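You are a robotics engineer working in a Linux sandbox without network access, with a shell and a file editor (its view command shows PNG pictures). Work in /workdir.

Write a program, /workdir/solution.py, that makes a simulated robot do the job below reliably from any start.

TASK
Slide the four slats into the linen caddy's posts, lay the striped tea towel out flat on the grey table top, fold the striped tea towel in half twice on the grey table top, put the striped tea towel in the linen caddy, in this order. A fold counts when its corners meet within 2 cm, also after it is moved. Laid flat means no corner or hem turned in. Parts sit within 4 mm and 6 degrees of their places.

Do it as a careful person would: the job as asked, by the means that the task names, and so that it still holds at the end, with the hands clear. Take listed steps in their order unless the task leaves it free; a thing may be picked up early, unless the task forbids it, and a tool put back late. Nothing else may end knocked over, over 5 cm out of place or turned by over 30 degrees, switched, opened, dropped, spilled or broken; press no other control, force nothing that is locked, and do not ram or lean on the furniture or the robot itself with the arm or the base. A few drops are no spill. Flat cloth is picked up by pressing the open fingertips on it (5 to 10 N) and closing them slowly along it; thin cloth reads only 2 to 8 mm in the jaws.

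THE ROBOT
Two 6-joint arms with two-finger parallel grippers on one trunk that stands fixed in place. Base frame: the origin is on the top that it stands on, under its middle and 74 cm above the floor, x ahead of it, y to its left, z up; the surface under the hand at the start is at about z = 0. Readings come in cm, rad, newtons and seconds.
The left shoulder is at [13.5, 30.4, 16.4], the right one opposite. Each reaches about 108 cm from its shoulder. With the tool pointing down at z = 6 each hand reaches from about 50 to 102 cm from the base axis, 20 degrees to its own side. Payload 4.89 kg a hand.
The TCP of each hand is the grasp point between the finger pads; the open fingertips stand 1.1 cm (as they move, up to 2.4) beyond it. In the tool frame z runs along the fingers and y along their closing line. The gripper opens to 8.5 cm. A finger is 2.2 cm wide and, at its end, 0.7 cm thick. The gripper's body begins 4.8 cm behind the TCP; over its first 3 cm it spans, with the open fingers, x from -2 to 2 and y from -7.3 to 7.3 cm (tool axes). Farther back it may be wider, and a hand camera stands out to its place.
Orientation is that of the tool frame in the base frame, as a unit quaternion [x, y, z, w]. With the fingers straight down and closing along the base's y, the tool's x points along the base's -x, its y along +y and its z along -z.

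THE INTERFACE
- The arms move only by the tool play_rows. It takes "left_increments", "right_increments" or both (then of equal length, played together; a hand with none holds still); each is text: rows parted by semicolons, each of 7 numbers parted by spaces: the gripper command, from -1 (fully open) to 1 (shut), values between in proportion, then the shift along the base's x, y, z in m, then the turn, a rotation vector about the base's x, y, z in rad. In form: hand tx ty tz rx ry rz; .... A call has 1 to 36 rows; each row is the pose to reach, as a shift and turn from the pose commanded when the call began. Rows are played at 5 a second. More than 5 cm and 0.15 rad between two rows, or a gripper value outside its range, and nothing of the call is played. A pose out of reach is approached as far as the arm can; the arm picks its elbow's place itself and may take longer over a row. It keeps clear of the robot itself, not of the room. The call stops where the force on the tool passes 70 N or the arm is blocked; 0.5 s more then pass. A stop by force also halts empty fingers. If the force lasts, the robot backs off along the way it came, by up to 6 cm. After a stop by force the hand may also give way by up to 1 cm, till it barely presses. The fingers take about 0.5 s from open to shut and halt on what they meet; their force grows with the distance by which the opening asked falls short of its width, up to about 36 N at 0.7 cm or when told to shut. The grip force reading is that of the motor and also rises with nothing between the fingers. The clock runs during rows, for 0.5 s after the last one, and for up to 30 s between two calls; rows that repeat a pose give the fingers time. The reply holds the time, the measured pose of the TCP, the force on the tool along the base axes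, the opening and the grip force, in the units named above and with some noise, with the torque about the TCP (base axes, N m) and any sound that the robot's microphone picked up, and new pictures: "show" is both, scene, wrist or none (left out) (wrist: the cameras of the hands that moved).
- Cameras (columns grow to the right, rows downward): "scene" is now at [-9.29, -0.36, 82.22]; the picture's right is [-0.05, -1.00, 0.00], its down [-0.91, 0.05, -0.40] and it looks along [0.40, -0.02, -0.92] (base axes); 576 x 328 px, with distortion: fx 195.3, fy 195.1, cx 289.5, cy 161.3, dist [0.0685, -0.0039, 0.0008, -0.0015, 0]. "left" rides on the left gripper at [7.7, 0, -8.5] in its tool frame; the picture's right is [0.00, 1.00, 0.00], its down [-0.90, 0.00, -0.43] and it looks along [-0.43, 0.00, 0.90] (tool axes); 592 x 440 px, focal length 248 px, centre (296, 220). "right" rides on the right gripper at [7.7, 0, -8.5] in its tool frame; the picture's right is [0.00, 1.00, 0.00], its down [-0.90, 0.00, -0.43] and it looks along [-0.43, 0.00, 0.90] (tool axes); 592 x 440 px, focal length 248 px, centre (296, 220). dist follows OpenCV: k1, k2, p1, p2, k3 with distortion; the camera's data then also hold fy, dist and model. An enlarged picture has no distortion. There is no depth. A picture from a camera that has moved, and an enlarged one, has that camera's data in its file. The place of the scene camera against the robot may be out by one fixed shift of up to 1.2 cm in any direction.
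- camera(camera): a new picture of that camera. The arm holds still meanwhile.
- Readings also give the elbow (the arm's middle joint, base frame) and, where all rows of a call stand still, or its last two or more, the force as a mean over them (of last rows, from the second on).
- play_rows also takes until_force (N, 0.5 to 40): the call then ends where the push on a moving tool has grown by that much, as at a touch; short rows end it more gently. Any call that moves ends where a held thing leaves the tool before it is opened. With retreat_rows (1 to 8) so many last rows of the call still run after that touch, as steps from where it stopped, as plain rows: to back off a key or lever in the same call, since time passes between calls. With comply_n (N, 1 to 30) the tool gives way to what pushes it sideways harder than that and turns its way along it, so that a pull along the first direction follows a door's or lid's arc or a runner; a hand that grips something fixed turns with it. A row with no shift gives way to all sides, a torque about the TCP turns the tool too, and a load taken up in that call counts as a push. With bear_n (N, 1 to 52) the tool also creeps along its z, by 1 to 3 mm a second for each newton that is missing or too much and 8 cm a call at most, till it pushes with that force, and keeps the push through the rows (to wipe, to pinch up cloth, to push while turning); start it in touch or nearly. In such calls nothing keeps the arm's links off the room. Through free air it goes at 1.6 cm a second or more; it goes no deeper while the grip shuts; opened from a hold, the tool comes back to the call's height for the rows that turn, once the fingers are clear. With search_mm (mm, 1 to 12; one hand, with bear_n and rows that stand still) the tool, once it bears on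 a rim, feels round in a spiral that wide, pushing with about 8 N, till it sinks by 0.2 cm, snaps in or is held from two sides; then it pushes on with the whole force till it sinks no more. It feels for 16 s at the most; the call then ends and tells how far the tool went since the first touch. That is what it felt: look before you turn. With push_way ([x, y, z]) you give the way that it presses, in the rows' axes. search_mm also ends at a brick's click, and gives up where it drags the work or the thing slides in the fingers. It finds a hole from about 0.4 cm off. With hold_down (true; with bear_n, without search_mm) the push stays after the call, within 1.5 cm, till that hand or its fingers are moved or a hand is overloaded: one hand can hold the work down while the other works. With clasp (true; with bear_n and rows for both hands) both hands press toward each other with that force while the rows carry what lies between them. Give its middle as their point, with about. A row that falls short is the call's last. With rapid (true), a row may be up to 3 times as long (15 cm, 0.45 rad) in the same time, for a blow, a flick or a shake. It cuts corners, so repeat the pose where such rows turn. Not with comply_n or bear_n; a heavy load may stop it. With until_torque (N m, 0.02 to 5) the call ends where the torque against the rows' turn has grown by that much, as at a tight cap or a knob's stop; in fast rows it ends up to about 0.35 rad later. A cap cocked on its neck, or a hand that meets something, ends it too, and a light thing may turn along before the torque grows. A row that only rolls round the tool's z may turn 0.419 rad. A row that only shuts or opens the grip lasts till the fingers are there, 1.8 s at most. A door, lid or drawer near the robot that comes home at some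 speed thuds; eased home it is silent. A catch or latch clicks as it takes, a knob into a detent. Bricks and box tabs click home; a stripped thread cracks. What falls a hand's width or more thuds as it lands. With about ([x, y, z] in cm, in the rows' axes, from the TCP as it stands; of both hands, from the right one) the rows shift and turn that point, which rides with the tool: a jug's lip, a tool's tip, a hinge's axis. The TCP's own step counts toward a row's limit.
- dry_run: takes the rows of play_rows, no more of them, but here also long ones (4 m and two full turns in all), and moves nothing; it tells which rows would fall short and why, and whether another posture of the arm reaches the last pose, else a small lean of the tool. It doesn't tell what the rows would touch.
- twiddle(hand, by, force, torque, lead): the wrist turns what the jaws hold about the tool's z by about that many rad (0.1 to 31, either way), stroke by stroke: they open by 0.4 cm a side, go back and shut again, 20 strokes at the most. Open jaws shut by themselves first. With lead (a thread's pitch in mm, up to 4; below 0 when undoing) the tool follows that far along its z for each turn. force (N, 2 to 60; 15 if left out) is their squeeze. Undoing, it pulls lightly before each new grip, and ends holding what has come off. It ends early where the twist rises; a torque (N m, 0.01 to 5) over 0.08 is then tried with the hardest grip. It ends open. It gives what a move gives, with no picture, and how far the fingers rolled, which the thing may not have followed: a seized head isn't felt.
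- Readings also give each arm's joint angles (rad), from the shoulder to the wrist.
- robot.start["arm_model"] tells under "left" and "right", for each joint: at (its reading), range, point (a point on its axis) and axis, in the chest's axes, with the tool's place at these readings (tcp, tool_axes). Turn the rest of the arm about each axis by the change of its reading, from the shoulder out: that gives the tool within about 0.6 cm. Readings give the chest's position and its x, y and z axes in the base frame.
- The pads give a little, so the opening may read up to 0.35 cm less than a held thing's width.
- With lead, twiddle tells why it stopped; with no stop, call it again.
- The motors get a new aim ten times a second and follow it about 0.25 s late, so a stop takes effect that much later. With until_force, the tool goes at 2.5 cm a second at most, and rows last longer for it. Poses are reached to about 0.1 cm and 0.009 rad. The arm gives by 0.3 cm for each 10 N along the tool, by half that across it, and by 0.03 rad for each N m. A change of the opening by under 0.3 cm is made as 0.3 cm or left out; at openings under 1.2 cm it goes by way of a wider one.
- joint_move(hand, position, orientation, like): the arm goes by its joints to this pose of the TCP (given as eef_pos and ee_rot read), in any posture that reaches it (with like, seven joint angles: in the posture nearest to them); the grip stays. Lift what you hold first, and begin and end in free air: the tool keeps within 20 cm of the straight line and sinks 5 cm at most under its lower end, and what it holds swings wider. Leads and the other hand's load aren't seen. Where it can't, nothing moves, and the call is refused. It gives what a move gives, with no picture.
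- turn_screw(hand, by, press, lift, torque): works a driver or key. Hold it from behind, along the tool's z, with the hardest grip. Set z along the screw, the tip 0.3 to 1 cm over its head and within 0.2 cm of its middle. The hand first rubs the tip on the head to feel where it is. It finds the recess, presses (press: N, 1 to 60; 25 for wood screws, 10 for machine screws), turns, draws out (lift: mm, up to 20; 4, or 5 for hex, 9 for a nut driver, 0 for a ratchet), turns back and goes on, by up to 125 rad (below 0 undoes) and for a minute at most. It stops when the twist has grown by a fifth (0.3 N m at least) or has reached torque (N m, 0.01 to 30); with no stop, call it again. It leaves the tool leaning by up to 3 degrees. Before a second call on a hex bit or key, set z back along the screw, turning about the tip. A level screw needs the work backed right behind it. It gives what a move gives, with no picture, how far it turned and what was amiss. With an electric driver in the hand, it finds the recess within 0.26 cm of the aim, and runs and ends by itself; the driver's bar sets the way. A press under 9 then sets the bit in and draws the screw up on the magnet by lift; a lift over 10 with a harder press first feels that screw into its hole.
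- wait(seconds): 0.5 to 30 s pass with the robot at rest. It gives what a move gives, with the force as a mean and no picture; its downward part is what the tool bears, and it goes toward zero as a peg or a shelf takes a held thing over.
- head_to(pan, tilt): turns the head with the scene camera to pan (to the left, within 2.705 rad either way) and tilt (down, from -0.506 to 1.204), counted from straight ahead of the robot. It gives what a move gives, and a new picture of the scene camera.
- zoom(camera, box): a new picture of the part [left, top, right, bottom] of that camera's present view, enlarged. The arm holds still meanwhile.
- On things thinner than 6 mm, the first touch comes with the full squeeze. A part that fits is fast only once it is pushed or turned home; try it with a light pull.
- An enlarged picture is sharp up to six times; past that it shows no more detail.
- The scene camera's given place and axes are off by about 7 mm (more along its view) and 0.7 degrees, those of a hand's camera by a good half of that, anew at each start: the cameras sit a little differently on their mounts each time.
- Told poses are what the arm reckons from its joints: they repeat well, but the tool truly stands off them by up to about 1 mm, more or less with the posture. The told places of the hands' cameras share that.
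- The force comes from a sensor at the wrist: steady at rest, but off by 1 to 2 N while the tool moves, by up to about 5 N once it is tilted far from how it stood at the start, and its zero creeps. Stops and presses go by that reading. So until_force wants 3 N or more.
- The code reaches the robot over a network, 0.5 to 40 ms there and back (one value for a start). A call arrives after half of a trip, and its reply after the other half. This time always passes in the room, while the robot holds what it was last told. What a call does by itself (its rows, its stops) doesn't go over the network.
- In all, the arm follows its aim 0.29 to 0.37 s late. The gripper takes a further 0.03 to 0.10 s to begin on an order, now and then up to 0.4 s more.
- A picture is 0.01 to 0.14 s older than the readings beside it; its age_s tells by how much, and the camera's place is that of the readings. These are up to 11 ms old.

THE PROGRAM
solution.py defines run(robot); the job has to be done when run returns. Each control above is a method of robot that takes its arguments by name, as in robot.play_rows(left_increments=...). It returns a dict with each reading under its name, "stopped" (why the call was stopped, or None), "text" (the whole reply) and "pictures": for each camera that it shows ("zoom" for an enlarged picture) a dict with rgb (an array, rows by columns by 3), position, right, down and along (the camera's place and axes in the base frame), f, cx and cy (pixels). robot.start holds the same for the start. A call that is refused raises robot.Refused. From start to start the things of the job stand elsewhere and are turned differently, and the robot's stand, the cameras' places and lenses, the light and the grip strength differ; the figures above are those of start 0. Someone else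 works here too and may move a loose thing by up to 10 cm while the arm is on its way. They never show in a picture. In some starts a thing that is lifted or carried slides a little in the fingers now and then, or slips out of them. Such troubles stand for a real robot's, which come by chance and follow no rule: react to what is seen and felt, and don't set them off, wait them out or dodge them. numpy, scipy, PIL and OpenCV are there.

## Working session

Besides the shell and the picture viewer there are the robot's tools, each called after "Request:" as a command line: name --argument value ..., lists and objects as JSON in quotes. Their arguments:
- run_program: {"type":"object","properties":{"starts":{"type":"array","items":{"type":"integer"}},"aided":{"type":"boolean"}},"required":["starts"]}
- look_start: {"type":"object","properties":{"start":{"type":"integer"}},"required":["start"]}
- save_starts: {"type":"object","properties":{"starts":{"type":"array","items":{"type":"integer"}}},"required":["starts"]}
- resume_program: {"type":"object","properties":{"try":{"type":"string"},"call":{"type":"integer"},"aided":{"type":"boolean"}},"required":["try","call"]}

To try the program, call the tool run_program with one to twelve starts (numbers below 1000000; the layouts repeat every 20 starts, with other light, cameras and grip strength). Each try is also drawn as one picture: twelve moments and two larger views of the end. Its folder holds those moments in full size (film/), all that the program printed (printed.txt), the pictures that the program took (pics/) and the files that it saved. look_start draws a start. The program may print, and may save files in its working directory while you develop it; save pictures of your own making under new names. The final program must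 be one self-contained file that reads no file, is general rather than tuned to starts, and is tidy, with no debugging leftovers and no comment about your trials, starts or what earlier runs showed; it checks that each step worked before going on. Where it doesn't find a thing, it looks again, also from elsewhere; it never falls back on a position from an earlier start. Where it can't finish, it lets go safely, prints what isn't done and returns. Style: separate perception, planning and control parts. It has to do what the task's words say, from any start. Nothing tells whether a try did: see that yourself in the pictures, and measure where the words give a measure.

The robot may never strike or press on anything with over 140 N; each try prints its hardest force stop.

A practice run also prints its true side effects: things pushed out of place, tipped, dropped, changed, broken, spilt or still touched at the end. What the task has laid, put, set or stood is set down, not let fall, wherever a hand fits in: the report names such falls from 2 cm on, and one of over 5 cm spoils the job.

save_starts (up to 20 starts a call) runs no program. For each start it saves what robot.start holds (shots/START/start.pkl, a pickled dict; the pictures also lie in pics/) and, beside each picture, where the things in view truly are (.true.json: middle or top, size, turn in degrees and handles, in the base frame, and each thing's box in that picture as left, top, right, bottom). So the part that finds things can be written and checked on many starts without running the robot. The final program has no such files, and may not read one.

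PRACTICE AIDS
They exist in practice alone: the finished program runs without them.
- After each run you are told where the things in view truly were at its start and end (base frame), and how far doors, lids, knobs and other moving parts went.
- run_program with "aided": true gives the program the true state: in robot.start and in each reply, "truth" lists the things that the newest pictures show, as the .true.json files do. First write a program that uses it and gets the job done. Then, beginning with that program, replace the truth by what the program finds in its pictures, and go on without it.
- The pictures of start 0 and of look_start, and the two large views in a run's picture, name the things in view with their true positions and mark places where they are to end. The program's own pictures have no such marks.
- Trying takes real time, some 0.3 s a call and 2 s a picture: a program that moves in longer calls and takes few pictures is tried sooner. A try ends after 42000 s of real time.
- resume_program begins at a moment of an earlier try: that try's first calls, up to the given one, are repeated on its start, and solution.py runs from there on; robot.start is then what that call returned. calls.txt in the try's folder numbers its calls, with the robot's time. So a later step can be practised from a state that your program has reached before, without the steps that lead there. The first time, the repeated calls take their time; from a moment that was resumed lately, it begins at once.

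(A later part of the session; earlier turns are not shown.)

View /workdir/v/a.png

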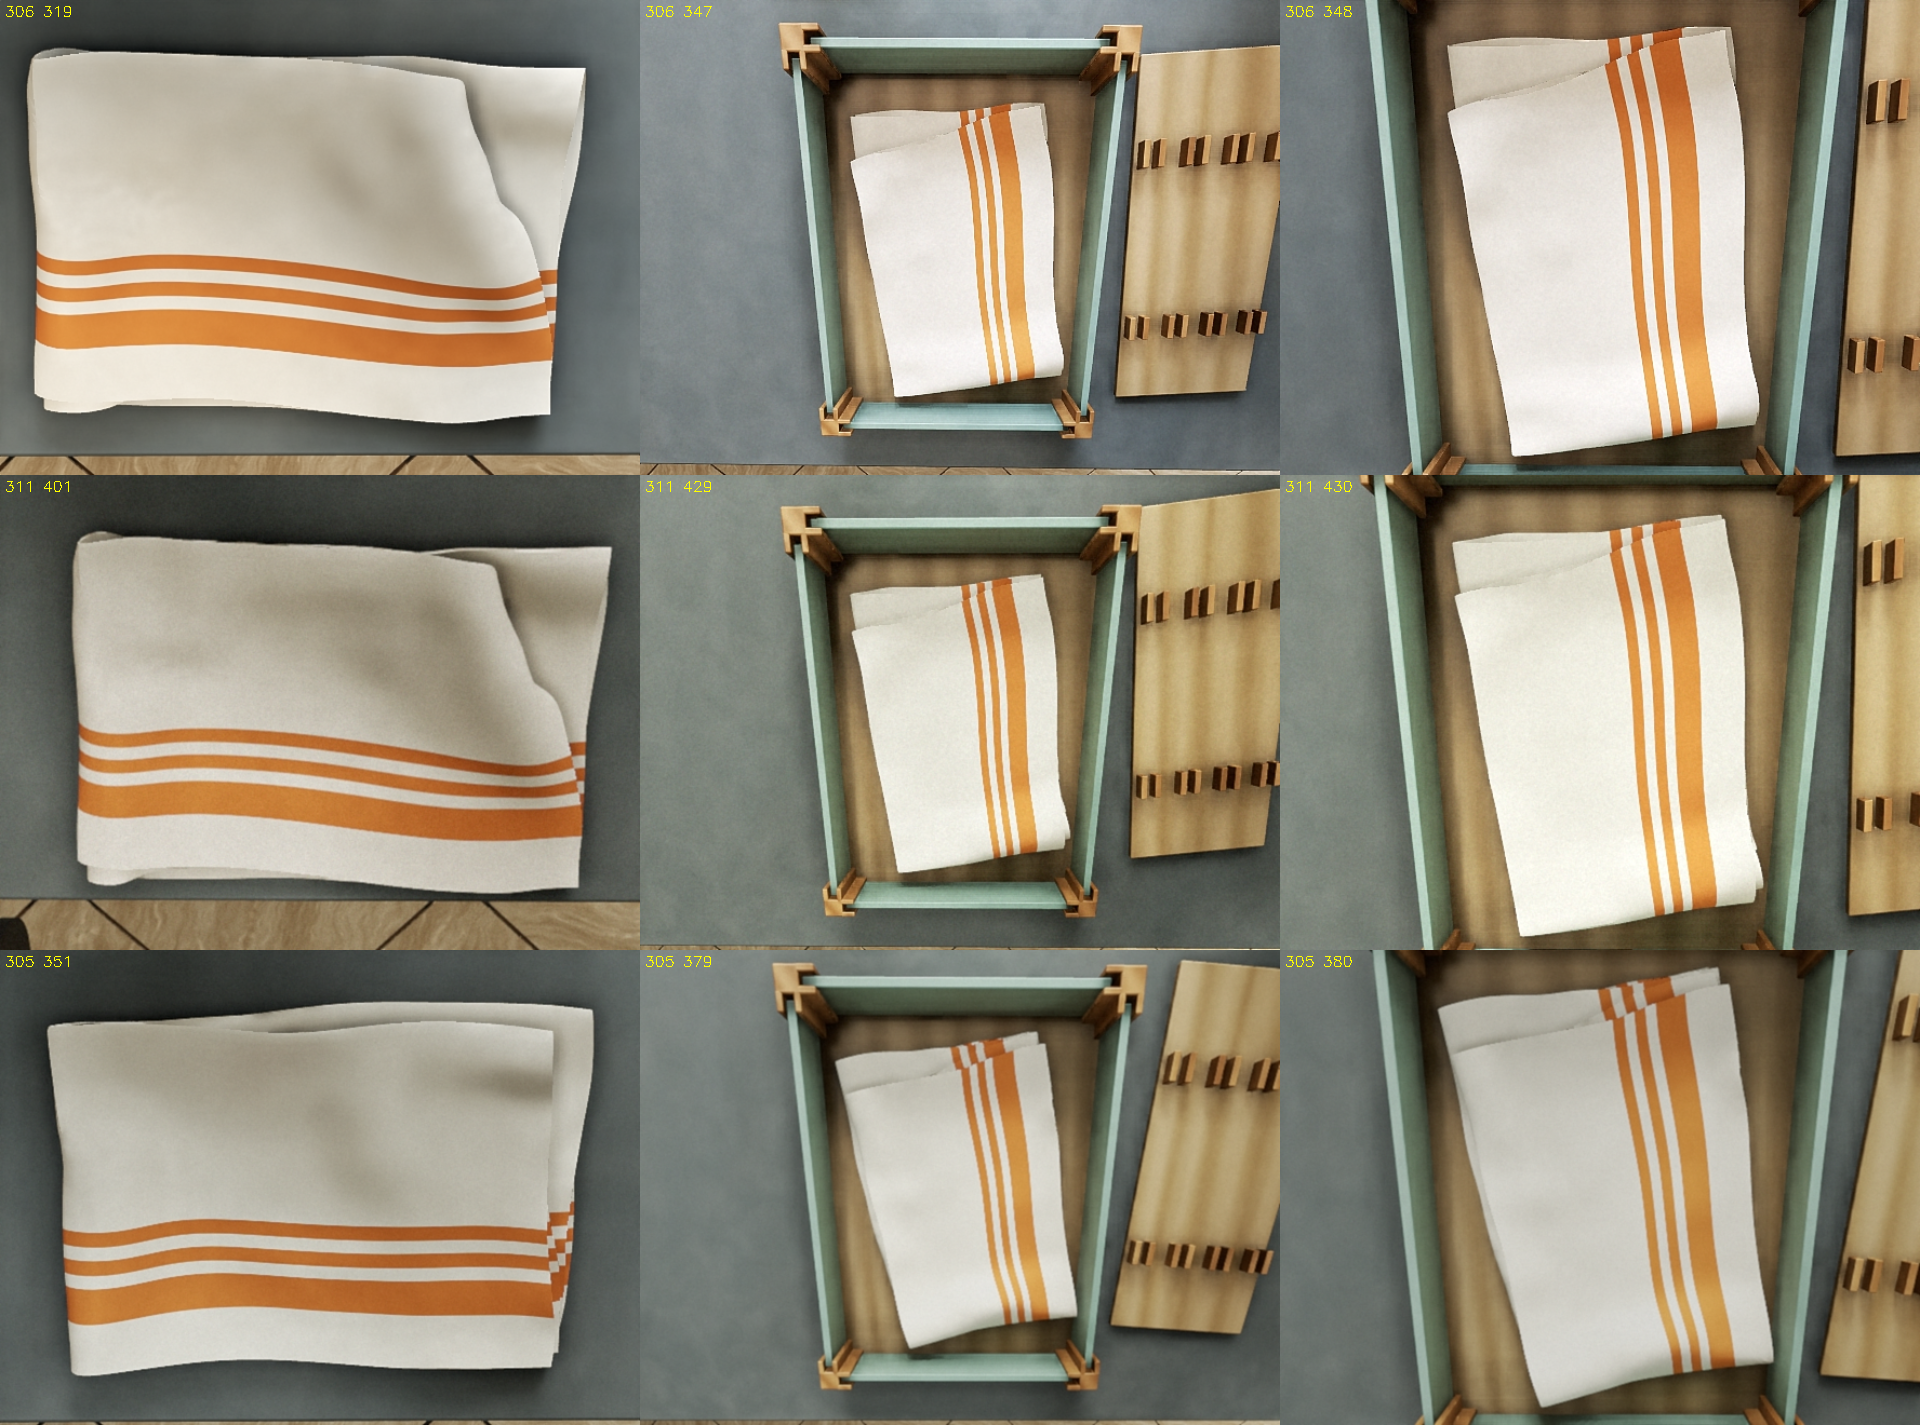

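```bash
cd /workdir; cat src/74_towel.py
```

```text
# ======================================================================================
# The job: the towel
# ======================================================================================

class ClothHands:
    """The ways in which the hands take hold of cloth, move it and let it go."""

    def __init__(self, arms):
        self.arms = arms

    def holds(self, hand):
        return self.arms.widths[hand] == 0.0 and 0.1 < self.arms.opening(hand) < 2.0

    def check(self, hands):
        if not all(map(self.holds, hands)):
            raise Setback("the towel is not in the fingers")

    def touch(self, hand):
        free = self.arms.force(hand)[2]
        for _ in range(3):
            self.arms.push(hand, -3.0 * UP, 4.0)
            if self.arms.force(hand)[2] > free + 0.9:
                return

    def gather(self, hands, widths, anchor, press=0.2):
        """Press the open fingertips on the cloth through these openings; the finger on the anchor's side stays put."""
        arms = self.arms
        for hand in hands:
            self.touch(hand)
        shifts = [(tip_reach(width) - tip_reach(widths[0]) - press + 0.02 * (k % 2)) * UP + (widths[0] - width) / 2 * anchor
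                  for k, width in enumerate(widths)]
        arms.follow({hand: [arms.aims[hand].shifted(shift) for shift in shifts] for hand in hands}, dict.fromkeys(hands, widths))
        arms.shift(hands, 2.0 * UP)

    def close(self, hands, width, anchor=0.0):
        """Take up the cloth between the open fingers; tells whether they hold it."""
        self.gather(hands, np.r_[np.arange(width, 2.6, -0.45), 2.1, 1.4, 0.0], anchor)
        return all(map(self.holds, hands))

    def pinch(self, poses, width=PINCH_OPENING, anchor=0.0, height=CLEAR_HEIGHT):
        self.arms.travel({hand: pose.shifted(1.5 * UP) for hand, pose in poses.items()}, height, width=width)
        return self.close(poses, width, anchor)

    def carry(self, *stances, step=2.5):
        self.arms.lead(*stances, step=step)
        self.check(stances[0].poses())

    def pull(self):
        """The force with which the towel draws the two hands together."""
        return (self.arms.force(RIGHT)[1] - self.arms.force(LEFT)[1]) / 2

    def tighten(self, step):
        """Draw the hands apart until the cloth between them is taut; returns their span."""
        self.arms.rest()
        slack, rail = self.pull(), Rail.of(self.arms.aims)
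        while self.pull() < slack + 1.3:
            if rail.span > np.hypot(TOWEL_LONG, TOWEL_SHORT):
                raise Setback("the towel doesn't come taut between the hands")
            rail = replace(rail, span=rail.span + step)
            self.carry(rail)
        return rail.span

    def shake(self, hands):
        swings = 4.8 * np.sin(np.arange(1, 13) * np.pi / 2)
        self.arms.follow({hand: [self.arms.aims[hand].shifted([swing, 0.0, 0.0]) for swing in swings] for hand in hands})
        self.arms.rest(1.5)
        self.check(hands)

    def stroke_off(self, width, length, height):
        """Open both hands, and stroke the cloth that was in them flat toward the robot."""
        self.arms.grip(HANDS, width)
        low = replace(Rail.of(self.arms.aims), z=height + tip_reach(width) - FINGERTIP)
        self.arms.lead(low, replace(low, x=low.x - length), replace(low, x=low.x - length, z=4.0), step=1.5)

    def slide(self, start, goal):
        """Draw the cloth over the table under the right hand's open fingertips."""
        self.arms.travel({RIGHT: start.shifted(1.5 * UP)}, width=SLIDING_OPENING)
        self.touch(RIGHT)
        self.arms.drag(RIGHT, goal, 2.0)

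    def scoop(self, x, edge):
        """Take what stands out over the table's right edge by its faces, lifting it from below."""
        arms, holds = self.arms, scoop_holds(x, edge)
        arms.travel(Hold(x, edge - 8.0, 11.0, 0.75).poses(), width=SCOOP_OPENINGS[0])
        try:
            arms.lead(replace(holds[0], y=edge - 4.0), holds[0], step=3.5)
            arms.follow({RIGHT: [hold.poses()[RIGHT] for hold in holds]}, {RIGHT: SCOOP_OPENINGS})
            arms.grip([RIGHT], 0.0)
            self.check([RIGHT])
        except Setback:
            self.leave_edge(holds[-1])
            raise
        return holds[-1]

    def leave_edge(self, hold):
        self.arms.grip([RIGHT], SCOOP_OPENINGS[0])
        self.arms.lead(replace(hold, y=hold.y - 5.0), Hold(hold.x, hold.y - 7.5, 11.0, 0.75), step=3.5)

    def bend_up(self, x, edge):
        """Bend up the corners of a hem that lies at this x and stands out over the table's right edge."""
        bent, eased_off = bending_holds(self.scoop(x - 0.8, edge))
        try:
            self.arms.lead(bent, eased_off, step=3.0)
        finally:
            self.leave_edge(eased_off)

    def press(self):
        self.touch(RIGHT)
        self.arms.move({RIGHT: raised(self.arms.aims[RIGHT], CLEAR_HEIGHT)})

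    def smooth(self, corner, inward, yaw, height):
        """Stroke the right hand's closed fingertips out toward a corner, and press it down."""
        start, end = (tip_pose(corner + inside * inward, height, yaw) for inside in (5.0, 1.0))
        self.arms.travel({RIGHT: start}, width=0.5)
        self.arms.move({RIGHT: end}, step=1.5)
        self.press()

    def pat(self, place, yaw):
        """Press a bulge of the cloth down."""
        self.arms.travel({RIGHT: tip_pose(place, 5.0, yaw)}, width=1.5)
        self.press()


class TowelFolder:
    """Spreads the towel, folds it twice and lays it in the caddy."""

    def __init__(self, arms, cameras, watch):
        self.arms, self.cameras, self.watch = arms, cameras, watch
        self.hands = ClothHands(arms)
        self.room = None
        self.turnovers = self.failures = 0
        self.last_attempt = False
        self.flaws = []

    def put_away(self, attempts=4):
        """Do it all, from the start again where a step fails; returns what is amiss after the last attempt."""
        turns = iter(range(attempts - 1, -1, -1))

        def attempt():
            self.last_attempt = next(turns) == 0
            strip = self.fold_lengthwise(self.spread())
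            self.insist(strip.lies_folded(1, 1.6), "the first fold has not come out even")
            pack = self.fold_across(strip)
            self.insist(pack.lies_folded(2, 2.8) and self.stripes_show(RIGHT, pack, 1.0), "the second fold has not come out even")
            pack = self.stow(pack)
            self.insist(pack and pack.lies_folded(2, 4.5) and self.stripes_show(LEFT, pack, CADDY_FLOOR + 1.0),
                        "the towel has not come to lie folded in the caddy")
            return True

        keep_trying(attempt, self.let_go, attempts, "the towel can't be folded and stowed")
        return self.flaws

    def insist(self, done, flaw):
        """A flaw is a setback, but the last attempt is carried through in spite of it."""
        if not done:
            if not self.last_attempt:
                raise Setback(flaw)
            self.flaws.append(flaw)

    def stripes_show(self, hand, pack, height):
        corners = np.array([at_height(corner, height) for corner in np.roll(pack.oblong(), -np.argmax(pack.size()), axis=0)])
        return stripes_run_through(self.cameras.look(hand, corners), corners)

    def glance(self, hand):
        """The towel as this hand sees it on the table; the other hand stays put if it holds the towel."""
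        caddy = self.watch.caddy
        x, y = self.room.far - 26.0 if self.room else caddy.pose.place[0] - 5.0, caddy.pose.place[1]
        pose = viewpoint([x, y - 41.0, 0.0] if hand == RIGHT else [min(x - 1.0, 43.0), y - 19.0, 0.0], 0.0, 0.13, 54.0)
        idle = {other: OUT_OF_THE_WAY[other] for other in HANDS if not self.hands.holds(other)}
        self.arms.travel(idle | {hand: pose}, width=FULL_OPENING)
        self.arms.rest()
        view = self.cameras.look(hand, block((47.0, y - 46.0), (30.0, 42.0), 0.0))
        self.room = replace(self.room, caddy=caddy) if self.room else find_room(view, caddy)
        return self.room and Towel.on_table(view, self.room)

    def look(self, hands=(RIGHT, LEFT)):
        towel = next(filter(None, map(self.glance, hands)), None)
        if towel is None:
            raise Setback("the towel is not to be seen")
        return towel

    def look_into_caddy(self):
        return Towel.in_caddy(self.watch.measure(), self.watch.caddy)

    def fetch(self):
        """The towel on the table; if it is in the caddy, it is taken out first."""
        towel = self.glance(RIGHT)
        if towel is None:
            stowed = self.look_into_caddy()
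            if stowed:
                self.take_out(stowed)
        return towel or self.look()

    def spread(self):
        return keep_trying(self.flatten, self.let_go, 24, "the towel doesn't come to lie flat")

    def flatten(self):
        """Bring the towel one step nearer to lying flat; returns it once it does, with its corners ready to be taken."""
        towel = self.fetch()
        flat = towel.lies_flat() and can_fold(towel, self.room)
        if flat and min(self.rim_heights(towel.hem(NEAR)).values()) > 0.75:
            return towel
        patience = 2 if towel.lies_open() else 1
        ends = hem_ends(towel, self.room) if self.failures < patience and self.turnovers < 3 * patience else None
        self.turnovers = self.turnovers + 1 if ends and not flat else 0
        self.failures += 1
        if ends:
            self.take_hem(ends)
        else:
            self.take_up(towel, max(self.failures - patience, 0))
        self.lay_out()
        self.failures = 0
        return None

    def rim_heights(self, hem):
        """How far the rim stands up at each of these corners; where it does, the jaws can get it by its faces."""
        views = {hand: [] for hand in HANDS}
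        for depth in (9.5, 0.5):
            self.arms.travel(replace(hem_rail(hem, PINCH_ASIDE, depth), z=5.0).poses(), height=7.0, width=PINCH_OPENING)
            self.arms.rest()
            for hand in HANDS:
                views[hand].append(self.cameras.look(hand, block(hem[hand].place + 2.5 * hem[hand].inward, (4.5, 4.5), 2.0)))
        return {hand: rim_height(views[hand], hem[hand]) for hand in HANDS}

    def take_hem(self, ends):
        self.hands.pinch({hand: corner_pinch(hand, ends[hand]) for hand in HANDS}, CORNER_OPENING)
        for hand in HANDS:
            if not self.hands.holds(hand):
                self.take_corner(hand, ends[hand])

    def take_corner(self, hand, corner):
        if not any(self.hands.pinch({hand: corner_pinch(hand, corner, deeper)}, CORNER_OPENING) for deeper in (0.0, 1.2)):
            raise Setback("the fingers don't get hold of the towel")

    def take_up(self, towel, rank):
        """Draw the towel out by one corner, the best one or one of lower rank, so that the other hand finds a second."""
        choices = first_holds(towel, self.room)
        if not choices:
            raise Setback("the towel is out of reach")
        holder, corner = choices[rank % len(choices)]
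        self.watch.stand_back()
        self.take_corner(holder, corner)
        self.trail(holder)
        corner = second_hold(self.look([OTHER[holder]]), self.room, OTHER[holder], self.arms.aims[holder].place)
        if corner is None:
            raise Setback("no second corner is within reach")
        self.take_corner(OTHER[holder], corner)

    def trail(self, hand):
        """Let the towel hang from one hand and draw it out along the table."""
        arms, room = self.arms, self.room
        start, end = np.array([44.0, room.left - 6.0]), np.array([44.0, max(room.right + 4.0, room.left - 60.0)])
        while not within_reach(hand, at_height(end, 2 * CLEAR_HEIGHT)):
            end[1] += 1.0
        while reach_to_spare(hand, at_height(start, 58.0)) < 0.0 and start[0] > 25.0:
            start[0] -= 1.0
        arms.travel({OTHER[hand]: FAR_ASIDE[OTHER[hand]]})
        arms.move({hand: raised(arms.aims[hand], 22.0)}, {hand: tip_pose(start, 55.0, np.pi / 2)})
        self.hands.shake([hand])
        arms.move({hand: tip_pose(end, 0.6, np.pi / 2)}, step=3.5)

    def lay_out(self):
        """Stretch the towel between the hands and draw it over the far edge onto the table."""
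        arms, hands = self.arms, self.hands
        aloft = replace(hanging_rail(self.room, Rail.of(arms.aims).span - 1.0, 36.0), x=48.0, lean=0.0)
        arms.move({hand: raised(arms.aims[hand], 18.0) for hand in HANDS}, aloft.poses(), step=3.5)
        span = hands.tighten(0.8)
        hands.carry(replace(aloft, span=span - 0.8))
        hands.shake(HANDS)
        beyond = hanging_rail(self.room, span - 0.4, 31.0)
        hands.carry(beyond, step=3.0)
        arms.rest()
        hands.carry(replace(beyond, x=beyond.x - 2.0, z=18.0), spreading_rail(self.room, beyond.span))
        hands.stroke_off(PINCH_OPENING, 5.0, 0.4)

    def fold_lengthwise(self, towel):
        """Take the near hem by its raised corners and lay it on the far one."""
        arms, hands, near = self.arms, self.hands, towel.hem(NEAR)
        hands.pinch(hem_rail(near, PINCH_ASIDE, 0.5).poses(), anchor=at_height(near[LEFT].edge), height=0.0)
        hands.check(HANDS)
        *arch, laid = folding_rails(Rail.of(arms.aims), towel.hem(FAR))
        hands.carry(*arch, laid, step=2.0)
        arms.grip(HANDS, 1.6)
        arms.lead(replace(laid, x=laid.x + 4.0, lean=-0.15), replace(laid, x=laid.x + 4.0, z=6.0, lean=0.0), step=1.2)
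        return self.look()

    def fold_across(self, strip):
        """Slide the strip's right end over the table's edge, take it there and turn it over onto the left end."""
        arms, hands, edge = self.arms, self.hands, self.room.right
        overhang = 2.0 + np.clip(strip.size()[FAR] - TOWEL_LONG, 0.4, 1.4)
        hands.slide(*edge_slide(strip, FAR_RIGHT, 5.3, (strip.oblong()[FAR_LEFT][0], edge - overhang)))
        corners = self.look().oblong()
        if abs(corners[FAR_LEFT][1] - (edge - overhang + strip.size()[FAR])) > 2.0:
            raise Setback("the towel has not slid along with the fingers")
        before = self.look([LEFT]).oblong()[FAR_LEFT]
        hands.bend_up(corners[FAR_RIGHT][0], edge)
        hold = hands.scoop(corners[FAR_RIGHT][0] - TURNOVER_ASIDE, edge)
        slip = np.clip(self.look([LEFT]).oblong()[FAR_LEFT] - before, -2.0, 2.0)
        arms.travel({LEFT: OUT_OF_THE_WAY[LEFT]})
        corners, depth = corners + slip, hold.y - (edge - overhang) - 0.7 * slip[1]
        laid = Hold(corners[FAR_LEFT][0] - TURNOVER_ASIDE + 0.3, corners[FAR_LEFT][1] - depth + 0.9, 1.6, -1.05)
        hands.carry(*turnover_holds(hold, laid), step=2.2)
        arms.lead(replace(laid, z=laid.z + 0.6), width=1.4)
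        arms.lead(replace(laid, y=laid.y + depth + 2.0, z=laid.z + 0.6), step=1.0)
        arms.lead(replace(laid, y=laid.y + depth + 3.0, z=10.0, tilt=-0.5), step=4.0)
        hands.smooth(corners[FAR_LEFT], unit([-1.0, -1.0]), -np.pi / 4, 1.2)
        hands.pat(corners[NEAR_LEFT] + [1.8, 2.0 - TOWEL_LONG / 2], -np.pi / 4)
        return self.look([RIGHT])

    def stow(self, pack):
        """Turn the folded towel round, take its open end and draw it over the caddy's far wall onto the floor."""
        arms, hands, edge = self.arms, self.hands, self.room.right
        corner = (self.room.far - 26.0, edge - 2.8)
        hands.slide(*edge_slide(pack, FAR_LEFT, 7.0, corner))
        self.watch.measure()
        self.watch.stand_back()
        hold = hands.scoop(corner[0] + STOW_ASIDE, edge)
        hands.carry(Hold(hold.x, edge + 5.0, 10.0, 0.6), Hold(hold.x, edge + 14.0, 29.0))
        caddy, across = self.watch.caddy, TOWEL_SHORT / 4 - STOW_ASIDE
        hands.carry(caddy_hold(caddy, 16.0, -across / 2, 29.0, 0.4), step=3.0)
        hands.carry(caddy_hold(caddy, 15.0, -across / 2, 16.0, 0.4), caddy_hold(caddy, 3.0, across / 2 + 1.5, 8.0, 0.5), step=2.0)
        hands.carry(caddy_hold(caddy, -4.0, across + 1.5, 5.2, 0.5), caddy_hold(caddy, -8.0, across, 3.4, 0.4), step=1.8)
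        arms.grip([RIGHT], 1.8)
        arms.lead(caddy_hold(caddy, -10.0, across, 6.0, 0.4), step=1.5)
        arms.lead(caddy_hold(caddy, -10.0, across, 11.0), step=1.5, width=PINCH_OPENING)
        spot = caddy_hold(caddy, -10.0, TOWEL_SHORT / 4, 0.0)
        hands.smooth(np.array([spot.x, spot.y]), direction(spot.yaw + np.pi / 4), spot.yaw, CADDY_FLOOR + 1.2)
        return self.look_into_caddy()

    def take_out(self, towel):
        """Lift the towel out of the caddy and draw it out along the table."""
        self.watch.stand_back()
        self.hands.pinch({RIGHT: floor_pinch(towel, self.watch.caddy)}, CORNER_OPENING)
        self.hands.check([RIGHT])
        self.trail(RIGHT)
        self.let_go()

    def let_go(self):
        """After a setback: lay down what is still held, and open both hands."""
        arms, holds = self.arms, self.hands.holds
        for hand in sorted(HANDS, key=lambda each: holds(each) * arms.opening(each)):
            if holds(hand) and not holds(OTHER[hand]) and arms.aims[hand].place[2] > FINGERTIP + 3.0:
                self.trail(hand)
            arms.grip([hand], PINCH_OPENING)
            arms.travel({hand: OUT_OF_THE_WAY[hand]})
```

```bash
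cd /workdir; cat src/54_towel_plans.py src/00_head.py
```

```text
# ======================================================================================
# Planning: the towel
# ======================================================================================

PINCH_OPENING = 3.6
PINCH_ASIDE = 2.2
PINCH_RADIUS = 31.0
CORNER_OPENING = 4.9
TURNOVER_ASIDE = 2.4
STOW_ASIDE = 2.9
HANDS_APART = 17.0
CADDY_BERTH = 4.0
SLIDING_OPENING = 7.5
SCOOP_TILT = 1.3
SCOOP_OPENINGS = (6.0, 4.8, 3.6, 2.4)


def tips_at(point, turn):
    """The pose, turned so from fingers down, that has the closed fingertips at this point."""
    return Pose(np.array(point, float), turn * FINGERS_DOWN).nudged([0.0, 0.0, -FINGERTIP, 0.0, 0.0, 0.0])


def tip_pose(place, height, yaw):
    """Fingers down, with their tips so high over this place."""
    return tips_at(at_height(place, height), spin(yaw))


@dataclass(frozen=True)
class Rail:
    """A stance of both hands: side by side round a point at their tips' height, with their cameras outside.

    The lean tells how far the fingers point ahead instead of down.
    """
    x: float
    y: float
    z: float
    span: float
    turn: float = 0.0
    lean: float = 0.0

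    @staticmethod
    def of(poses):
        left, right = (poses[hand].outward(FINGERTIP * UP) for hand in HANDS)
        lean = np.arcsin(poses[LEFT].turn.apply(UP)[0])
        return Rail(*(left + right) / 2, distance(left, right), wrap(heading(left - right) - np.pi / 2), lean)

    def poses(self):
        half = at_height(self.span / 2 * left_of(direction(self.turn)))
        return {hand: tips_at((self.x, self.y, self.z) + SIDE[hand] * half,
                              Rotation.from_euler("YZ", [-self.lean, self.turn - SIDE[hand] * np.pi / 2]))
                for hand in HANDS}

    def within_reach(self):
        wrist = self.poses()[LEFT].outward(-TOOL_LENGTH * UP)
        return reach_to_spare(LEFT, wrist - TOOL_LENGTH * UP) > 0.5


@dataclass(frozen=True)
class Hold:
    """A stance of the right hand: the place of its tips, and how far the fingers point left instead of down."""
    x: float
    y: float
    z: float
    tilt: float = 0.0
    yaw: float = 0.0
    bank: float = 0.0

    @staticmethod
    def of(poses):
        yaw, bank, tilt = (poses[RIGHT].turn * FINGERS_DOWN.inv()).as_euler("ZYX")
        return Hold(*poses[RIGHT].outward(FINGERTIP * UP), tilt, yaw, bank)

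    def poses(self):
        return {RIGHT: tips_at((self.x, self.y, self.z), Rotation.from_euler("ZYX", [self.yaw, self.bank, self.tilt]))}


def blend(first, last, part):
    return type(first)(*(1 - part) * np.array(astuple(first)) + part * np.array(astuple(last)))


def stance_paths(stances, step):
    """Paths from stance to stance, going at most so many cm in a row."""
    stages = []
    for first, last in zip(stances, stances[1:]):
        rough = [blend(first, last, part).poses() for part in np.linspace(0.0, 1.0, 7)]
        stride = max(max(distance(a[hand].place, b[hand].place), 32 * (a[hand].turn * b[hand].turn.inv()).magnitude())
                     for a, b in zip(rough, rough[1:]) for hand in a)
        stages += [blend(first, last, part).poses() for part in eased(6 * stride / step)]
    return {hand: [stage[hand] for stage in stages] for hand in stages[0]}


def corner_pinch(hand, corner, deeper=0.0):
    """A true corner is taken by its hem, with the outer fingertip down on the table; any other from both sides."""
    place, yaw, lean = corner.place + 2.0 * corner.inward, heading(corner.inward), np.zeros(2)
    if corner.is_true:
        place, yaw = corner.place + PINCH_ASIDE * corner.hem + (CORNER_OPENING / 2 - 0.6) * corner.across, heading(corner.hem)
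        lean = 0.05 * left_of(-corner.across)
    twist = wrist_angle(hand, place, yaw)
    yaw += np.clip(twist, 0.1 - WRIST_RANGE, WRIST_RANGE - 0.1) - twist
    return tips_at(at_height(place + deeper * corner.inward), Rotation.from_rotvec(at_height(lean)) * spin(yaw))


def is_free(hand, pose, width, room):
    """Whether the fingers can be set down on the table in this pose."""
    fingers = pose.outward(finger_skin(width))
    return (distance(pose.place[:2], ARM_BASE[hand]) > PINCH_RADIUS - 1.0 and within_reach(hand, pose.place + 8.0 * UP)
            and pose.place[0] < room.far - 0.5 and pose.place[1] > room.right + 0.5
            and min(wall.gap(fingers) for wall in [room.caddy, *slots(room.caddy)]) > 0.2)


def can_pinch(hand, corner, room):
    return is_free(hand, corner_pinch(hand, corner), CORNER_OPENING, room)


def hem_rail(hem, aside, depth):
    """The stance over a hem's corners, so far from its ends and so far inside it."""
    left, right = (hem[hand].place + aside * hem[hand].hem + depth * hem[hand].edge for hand in HANDS)
    return Rail(*(left + right) / 2, 0.0, distance(left, right), heading(left - right) - np.pi / 2)


def can_fold(towel, room):
    return all(can_pinch(hand, corner, room) for side in (FAR, NEAR) for hand, corner in towel.hem(side).items())


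def leads_to(corner, place):
    """Whether this is a true corner whose hem may well end at that place."""
    way = place[:2] - corner.place
    return corner.is_true and corner.hem @ unit(way) > 0.8 and -8.0 < np.linalg.norm(way) - TOWEL_LONG < 1.5


def hem_ends(towel, room):
    """The two ends of a hem, one for each hand. By its far hem the towel is turned over, which bares tucked corners."""
    pairs = [{LEFT: left, RIGHT: right} for left, right in itertools.permutations(towel.corners, 2)
             if left.place[1] > right.place[1] and (leads_to(left, right.place) or leads_to(right, left.place))
             and towel.hem_shows(left.place, right.place)
             and can_pinch(LEFT, left, room) and can_pinch(RIGHT, right, room)]
    clear = [pair for pair in pairs if pair[LEFT].is_true and pair[RIGHT].is_true and not towel.lies_open()]
    return max(clear or pairs, key=lambda pair: pair[LEFT].place[0], default=None)


def first_holds(towel, room):
    """The hands and corners by which the towel can be taken up, best first. An open towel has its sides swapped."""
    swap = towel.lies_open()
    choices = [(hand, corner) for hand in HANDS for corner in towel.corners if can_pinch(hand, corner, room)]
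    return sorted(choices, reverse=True, key=lambda choice: (
        choice[0] == RIGHT, choice[1].score + choice[1].freedom + swap * choice[1].place[1] / TOWEL_LONG))


def second_hold(towel, room, hand, held):
    """The corner for the free hand: the other end of the held hem, or else the farthest one."""
    choices = [corner for corner in towel.corners
               if SIDE[hand] * (corner.place[1] - held[1]) > HANDS_APART and can_pinch(hand, corner, room)]
    return max(choices, default=None,
               key=lambda corner: (leads_to(corner, held), distance(corner.place, held[:2]) + 8.0 * corner.is_true))


def hanging_rail(room, span, height):
    """Where the towel hangs free beyond the table's far edge; the hands lean out as far as that needs."""
    rail = Rail(room.far + 3.0, room.left - CADDY_BERTH - max(span + 2 * PINCH_ASIDE, TOWEL_LONG) / 2, height, span)
    while rail.lean < 0.55 and not rail.within_reach():
        rail = replace(rail, lean=rail.lean + 0.05)
    return rail


def spreading_rail(room, span):
    """Where the held hem is laid, so that the towel lies on the table and the right hand can pinch it again."""
    rail = replace(hanging_rail(room, span, 0.5), x=room.far - TOWEL_SHORT + 0.3, lean=0.0)
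    if span > TOWEL_LONG:
        rail = replace(rail, x=min(rail.x + 4.0, 37.0))
    while (distance(rail.poses()[RIGHT].place[:2], ARM_BASE[RIGHT]) < PINCH_RADIUS + 2.8
           and rail.y - span / 2 > room.right + 5.0 and rail.y + span / 2 > -23.0):
        rail = replace(rail, y=rail.y - 0.5)
    return rail


def folding_rails(held, far_hem):
    """The arch on which the near hem is laid on the far one; fingers that lean back leave its corners flat."""
    laid = replace(hem_rail(far_hem, PINCH_ASIDE, 2.15), z=1.6, span=held.span, lean=-0.25)
    return [replace(blend(held, laid, part), z=height) for part, height in ((0.2, 7.0), (0.5, 11.5), (0.8, 8.0))] + [laid]


def edge_slide(towel, corner, inside, goal):
    """The poses between which two fingertips, so far inside one end, slide the towel until that end points
    to the right and has this corner at the goal."""
    corners = towel.oblong()
    ends = 0.42 * corners[[NEAR_RIGHT, NEAR_LEFT]] + 0.58 * corners[[FAR_RIGHT, FAR_LEFT]]
    along = unit(ends[1] - ends[0])
    side = 1.0 if corner == FAR_RIGHT else -1.0
    start = tip_pose(ends[int(side < 0)] + side * inside * along, 0.0, heading(along))
    turned = tip_pose(start.place, 0.0, side * np.pi / 2)
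    return start, turned.shifted(at_height(goal) - turned.outward(start.inward(at_height(corners[corner]))))


def scoop_holds(x, edge):
    """The stances in which the closing lower fingertip rises close beside the table's right edge."""
    return [Hold(x, edge - 0.35 + 0.7 * part, 0.3 - 0.55 * part, SCOOP_TILT)
            for part in np.linspace(1.0, 0.0, len(SCOOP_OPENINGS))]


def bending_holds(hold):
    """The stances in which the held hem band is bent up well, and then about as far as it stays by itself."""
    return [replace(hold, x=hold.x - 1.55 * (1 - np.cos(angle)), z=hold.z + 1.55 * np.sin(angle), bank=-angle)
            for angle in (1.15, 0.35)]


def turnover_holds(hold, laid):
    """The arch over which the strip's end is turned like a page: the held corner leads, so that the free one falls
    forward, and it comes down from the near side, which draws the free one flat."""
    arch = [(0.04, 0.7, 4.0, 0.84, 0.12, -0.31), (0.16, 3.2, 7.5, 0.0, 0.45, -0.45), (0.35, 7.0, 12.4, -0.3, 0.57, -0.43),
            (0.59, 9.0, 13.6, -0.64, 0.56, -0.28), (0.81, 8.6, 9.4, -0.97, 0.46, -0.14),
            (0.94, 4.0, 5.2, -1.05, 0.19, -0.05), (0.97, 0.0, 3.2, -1.05, 0.0, 0.0)]
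    return [Hold(blend(hold, laid, part).x - nearer, blend(hold, laid, part).y, *rest) for part, nearer, *rest in arch] + [laid]


def caddy_hold(caddy, along, across, height, tilt=0.0):
    """A stance over the caddy in which the fingers lean toward its far wall."""
    yaw = wrap(caddy.pose.yaw, np.pi)
    return Hold(*caddy.pose.place + spin(yaw).apply([along, across, height]), tilt, yaw - np.pi / 2)


def floor_pinch(towel, caddy):
    """A pinch on a towel in the caddy, as far from its outline as the walls allow."""
    place = TOWEL_MAP.places(ndimage.maximum_position(ndimage.distance_transform_edt(towel.cells)))
    place = caddy.pose.outward(np.clip(caddy.pose.inward(at_height(place)), -7.5, 7.5))
    return tip_pose(place, CADDY_FLOOR + 1.0, wrap(caddy.pose.yaw, np.pi) + np.pi / 2)
"""Build the linen caddy, then spread, fold and stow the tea towel.

Lengths are in cm and angles in rad, in the robot's base frame, unless a name says otherwise.
The file has five parts: geometry, perception, planning, control and the job itself.
"""
import itertools
from collections import Counter
from contextlib import suppress
from dataclasses import astuple, dataclass, replace

import cv2
import numpy as np
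from scipy import ndimage
from scipy.optimize import least_squares
from scipy.spatial.transform import Rotation

LEFT, RIGHT = "left", "right"
HANDS = (LEFT, RIGHT)
OTHER = {LEFT: RIGHT, RIGHT: LEFT}
UP = np.array([0.0, 0.0, 1.0])

# The arms.
SIDE = {LEFT: 1.0, RIGHT: -1.0}
ARM_BASE = {LEFT: np.array([6.0, 42.0]), RIGHT: np.array([6.0, -42.0])}
ARM_LENGTH = 80.0
WRIST_OFFSET = 13.5
WRIST_RANGE = 2.9
LEAST_REACH = 28.0

# The gripper and its camera, in the tool frame.
FINGERS_DOWN = Rotation.from_quat([0.0, 1.0, 0.0, 0.0])
FULL_OPENING = 8.5
TOOL_LENGTH = 21.0
FINGERTIP = 2.45
FINGER_HALF_WIDTH = 1.1
CAMERA_PLACE = np.array([7.7, 0.0, -8.5])
CAMERA_AXES = np.array([[0.0, 1.0, 0.0], [-0.9028, 0.0, -0.43], [-0.43, 0.0, 0.9028]])
CLEAR_SIGHT = np.array([-0.15, 0.0, 0.9887])

# The caddy (x along its long side) and its slats.
CADDY_HALF = np.array([14.75, 11.75])
CADDY_FLOOR = 0.8
POST_TOP = 6.4
POST_PLACE = np.array([13.97, 10.97])
POST_HALF = 0.78
SLOT_HALF = 0.37
SLOT_DEPTH = 1.0
LONG_SLAT, SHORT_SLAT = 25.9, 19.9
SLAT_HEIGHT = 5.0
SLAT_THICKNESS = 0.6
SLAT_TOP = CADDY_FLOOR + SLAT_HEIGHT
EDGE_RADIUS = 0.03

# The towel; its stripes run along the long hems.
TOWEL_LONG, TOWEL_SHORT = 46.0, 30.8
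```

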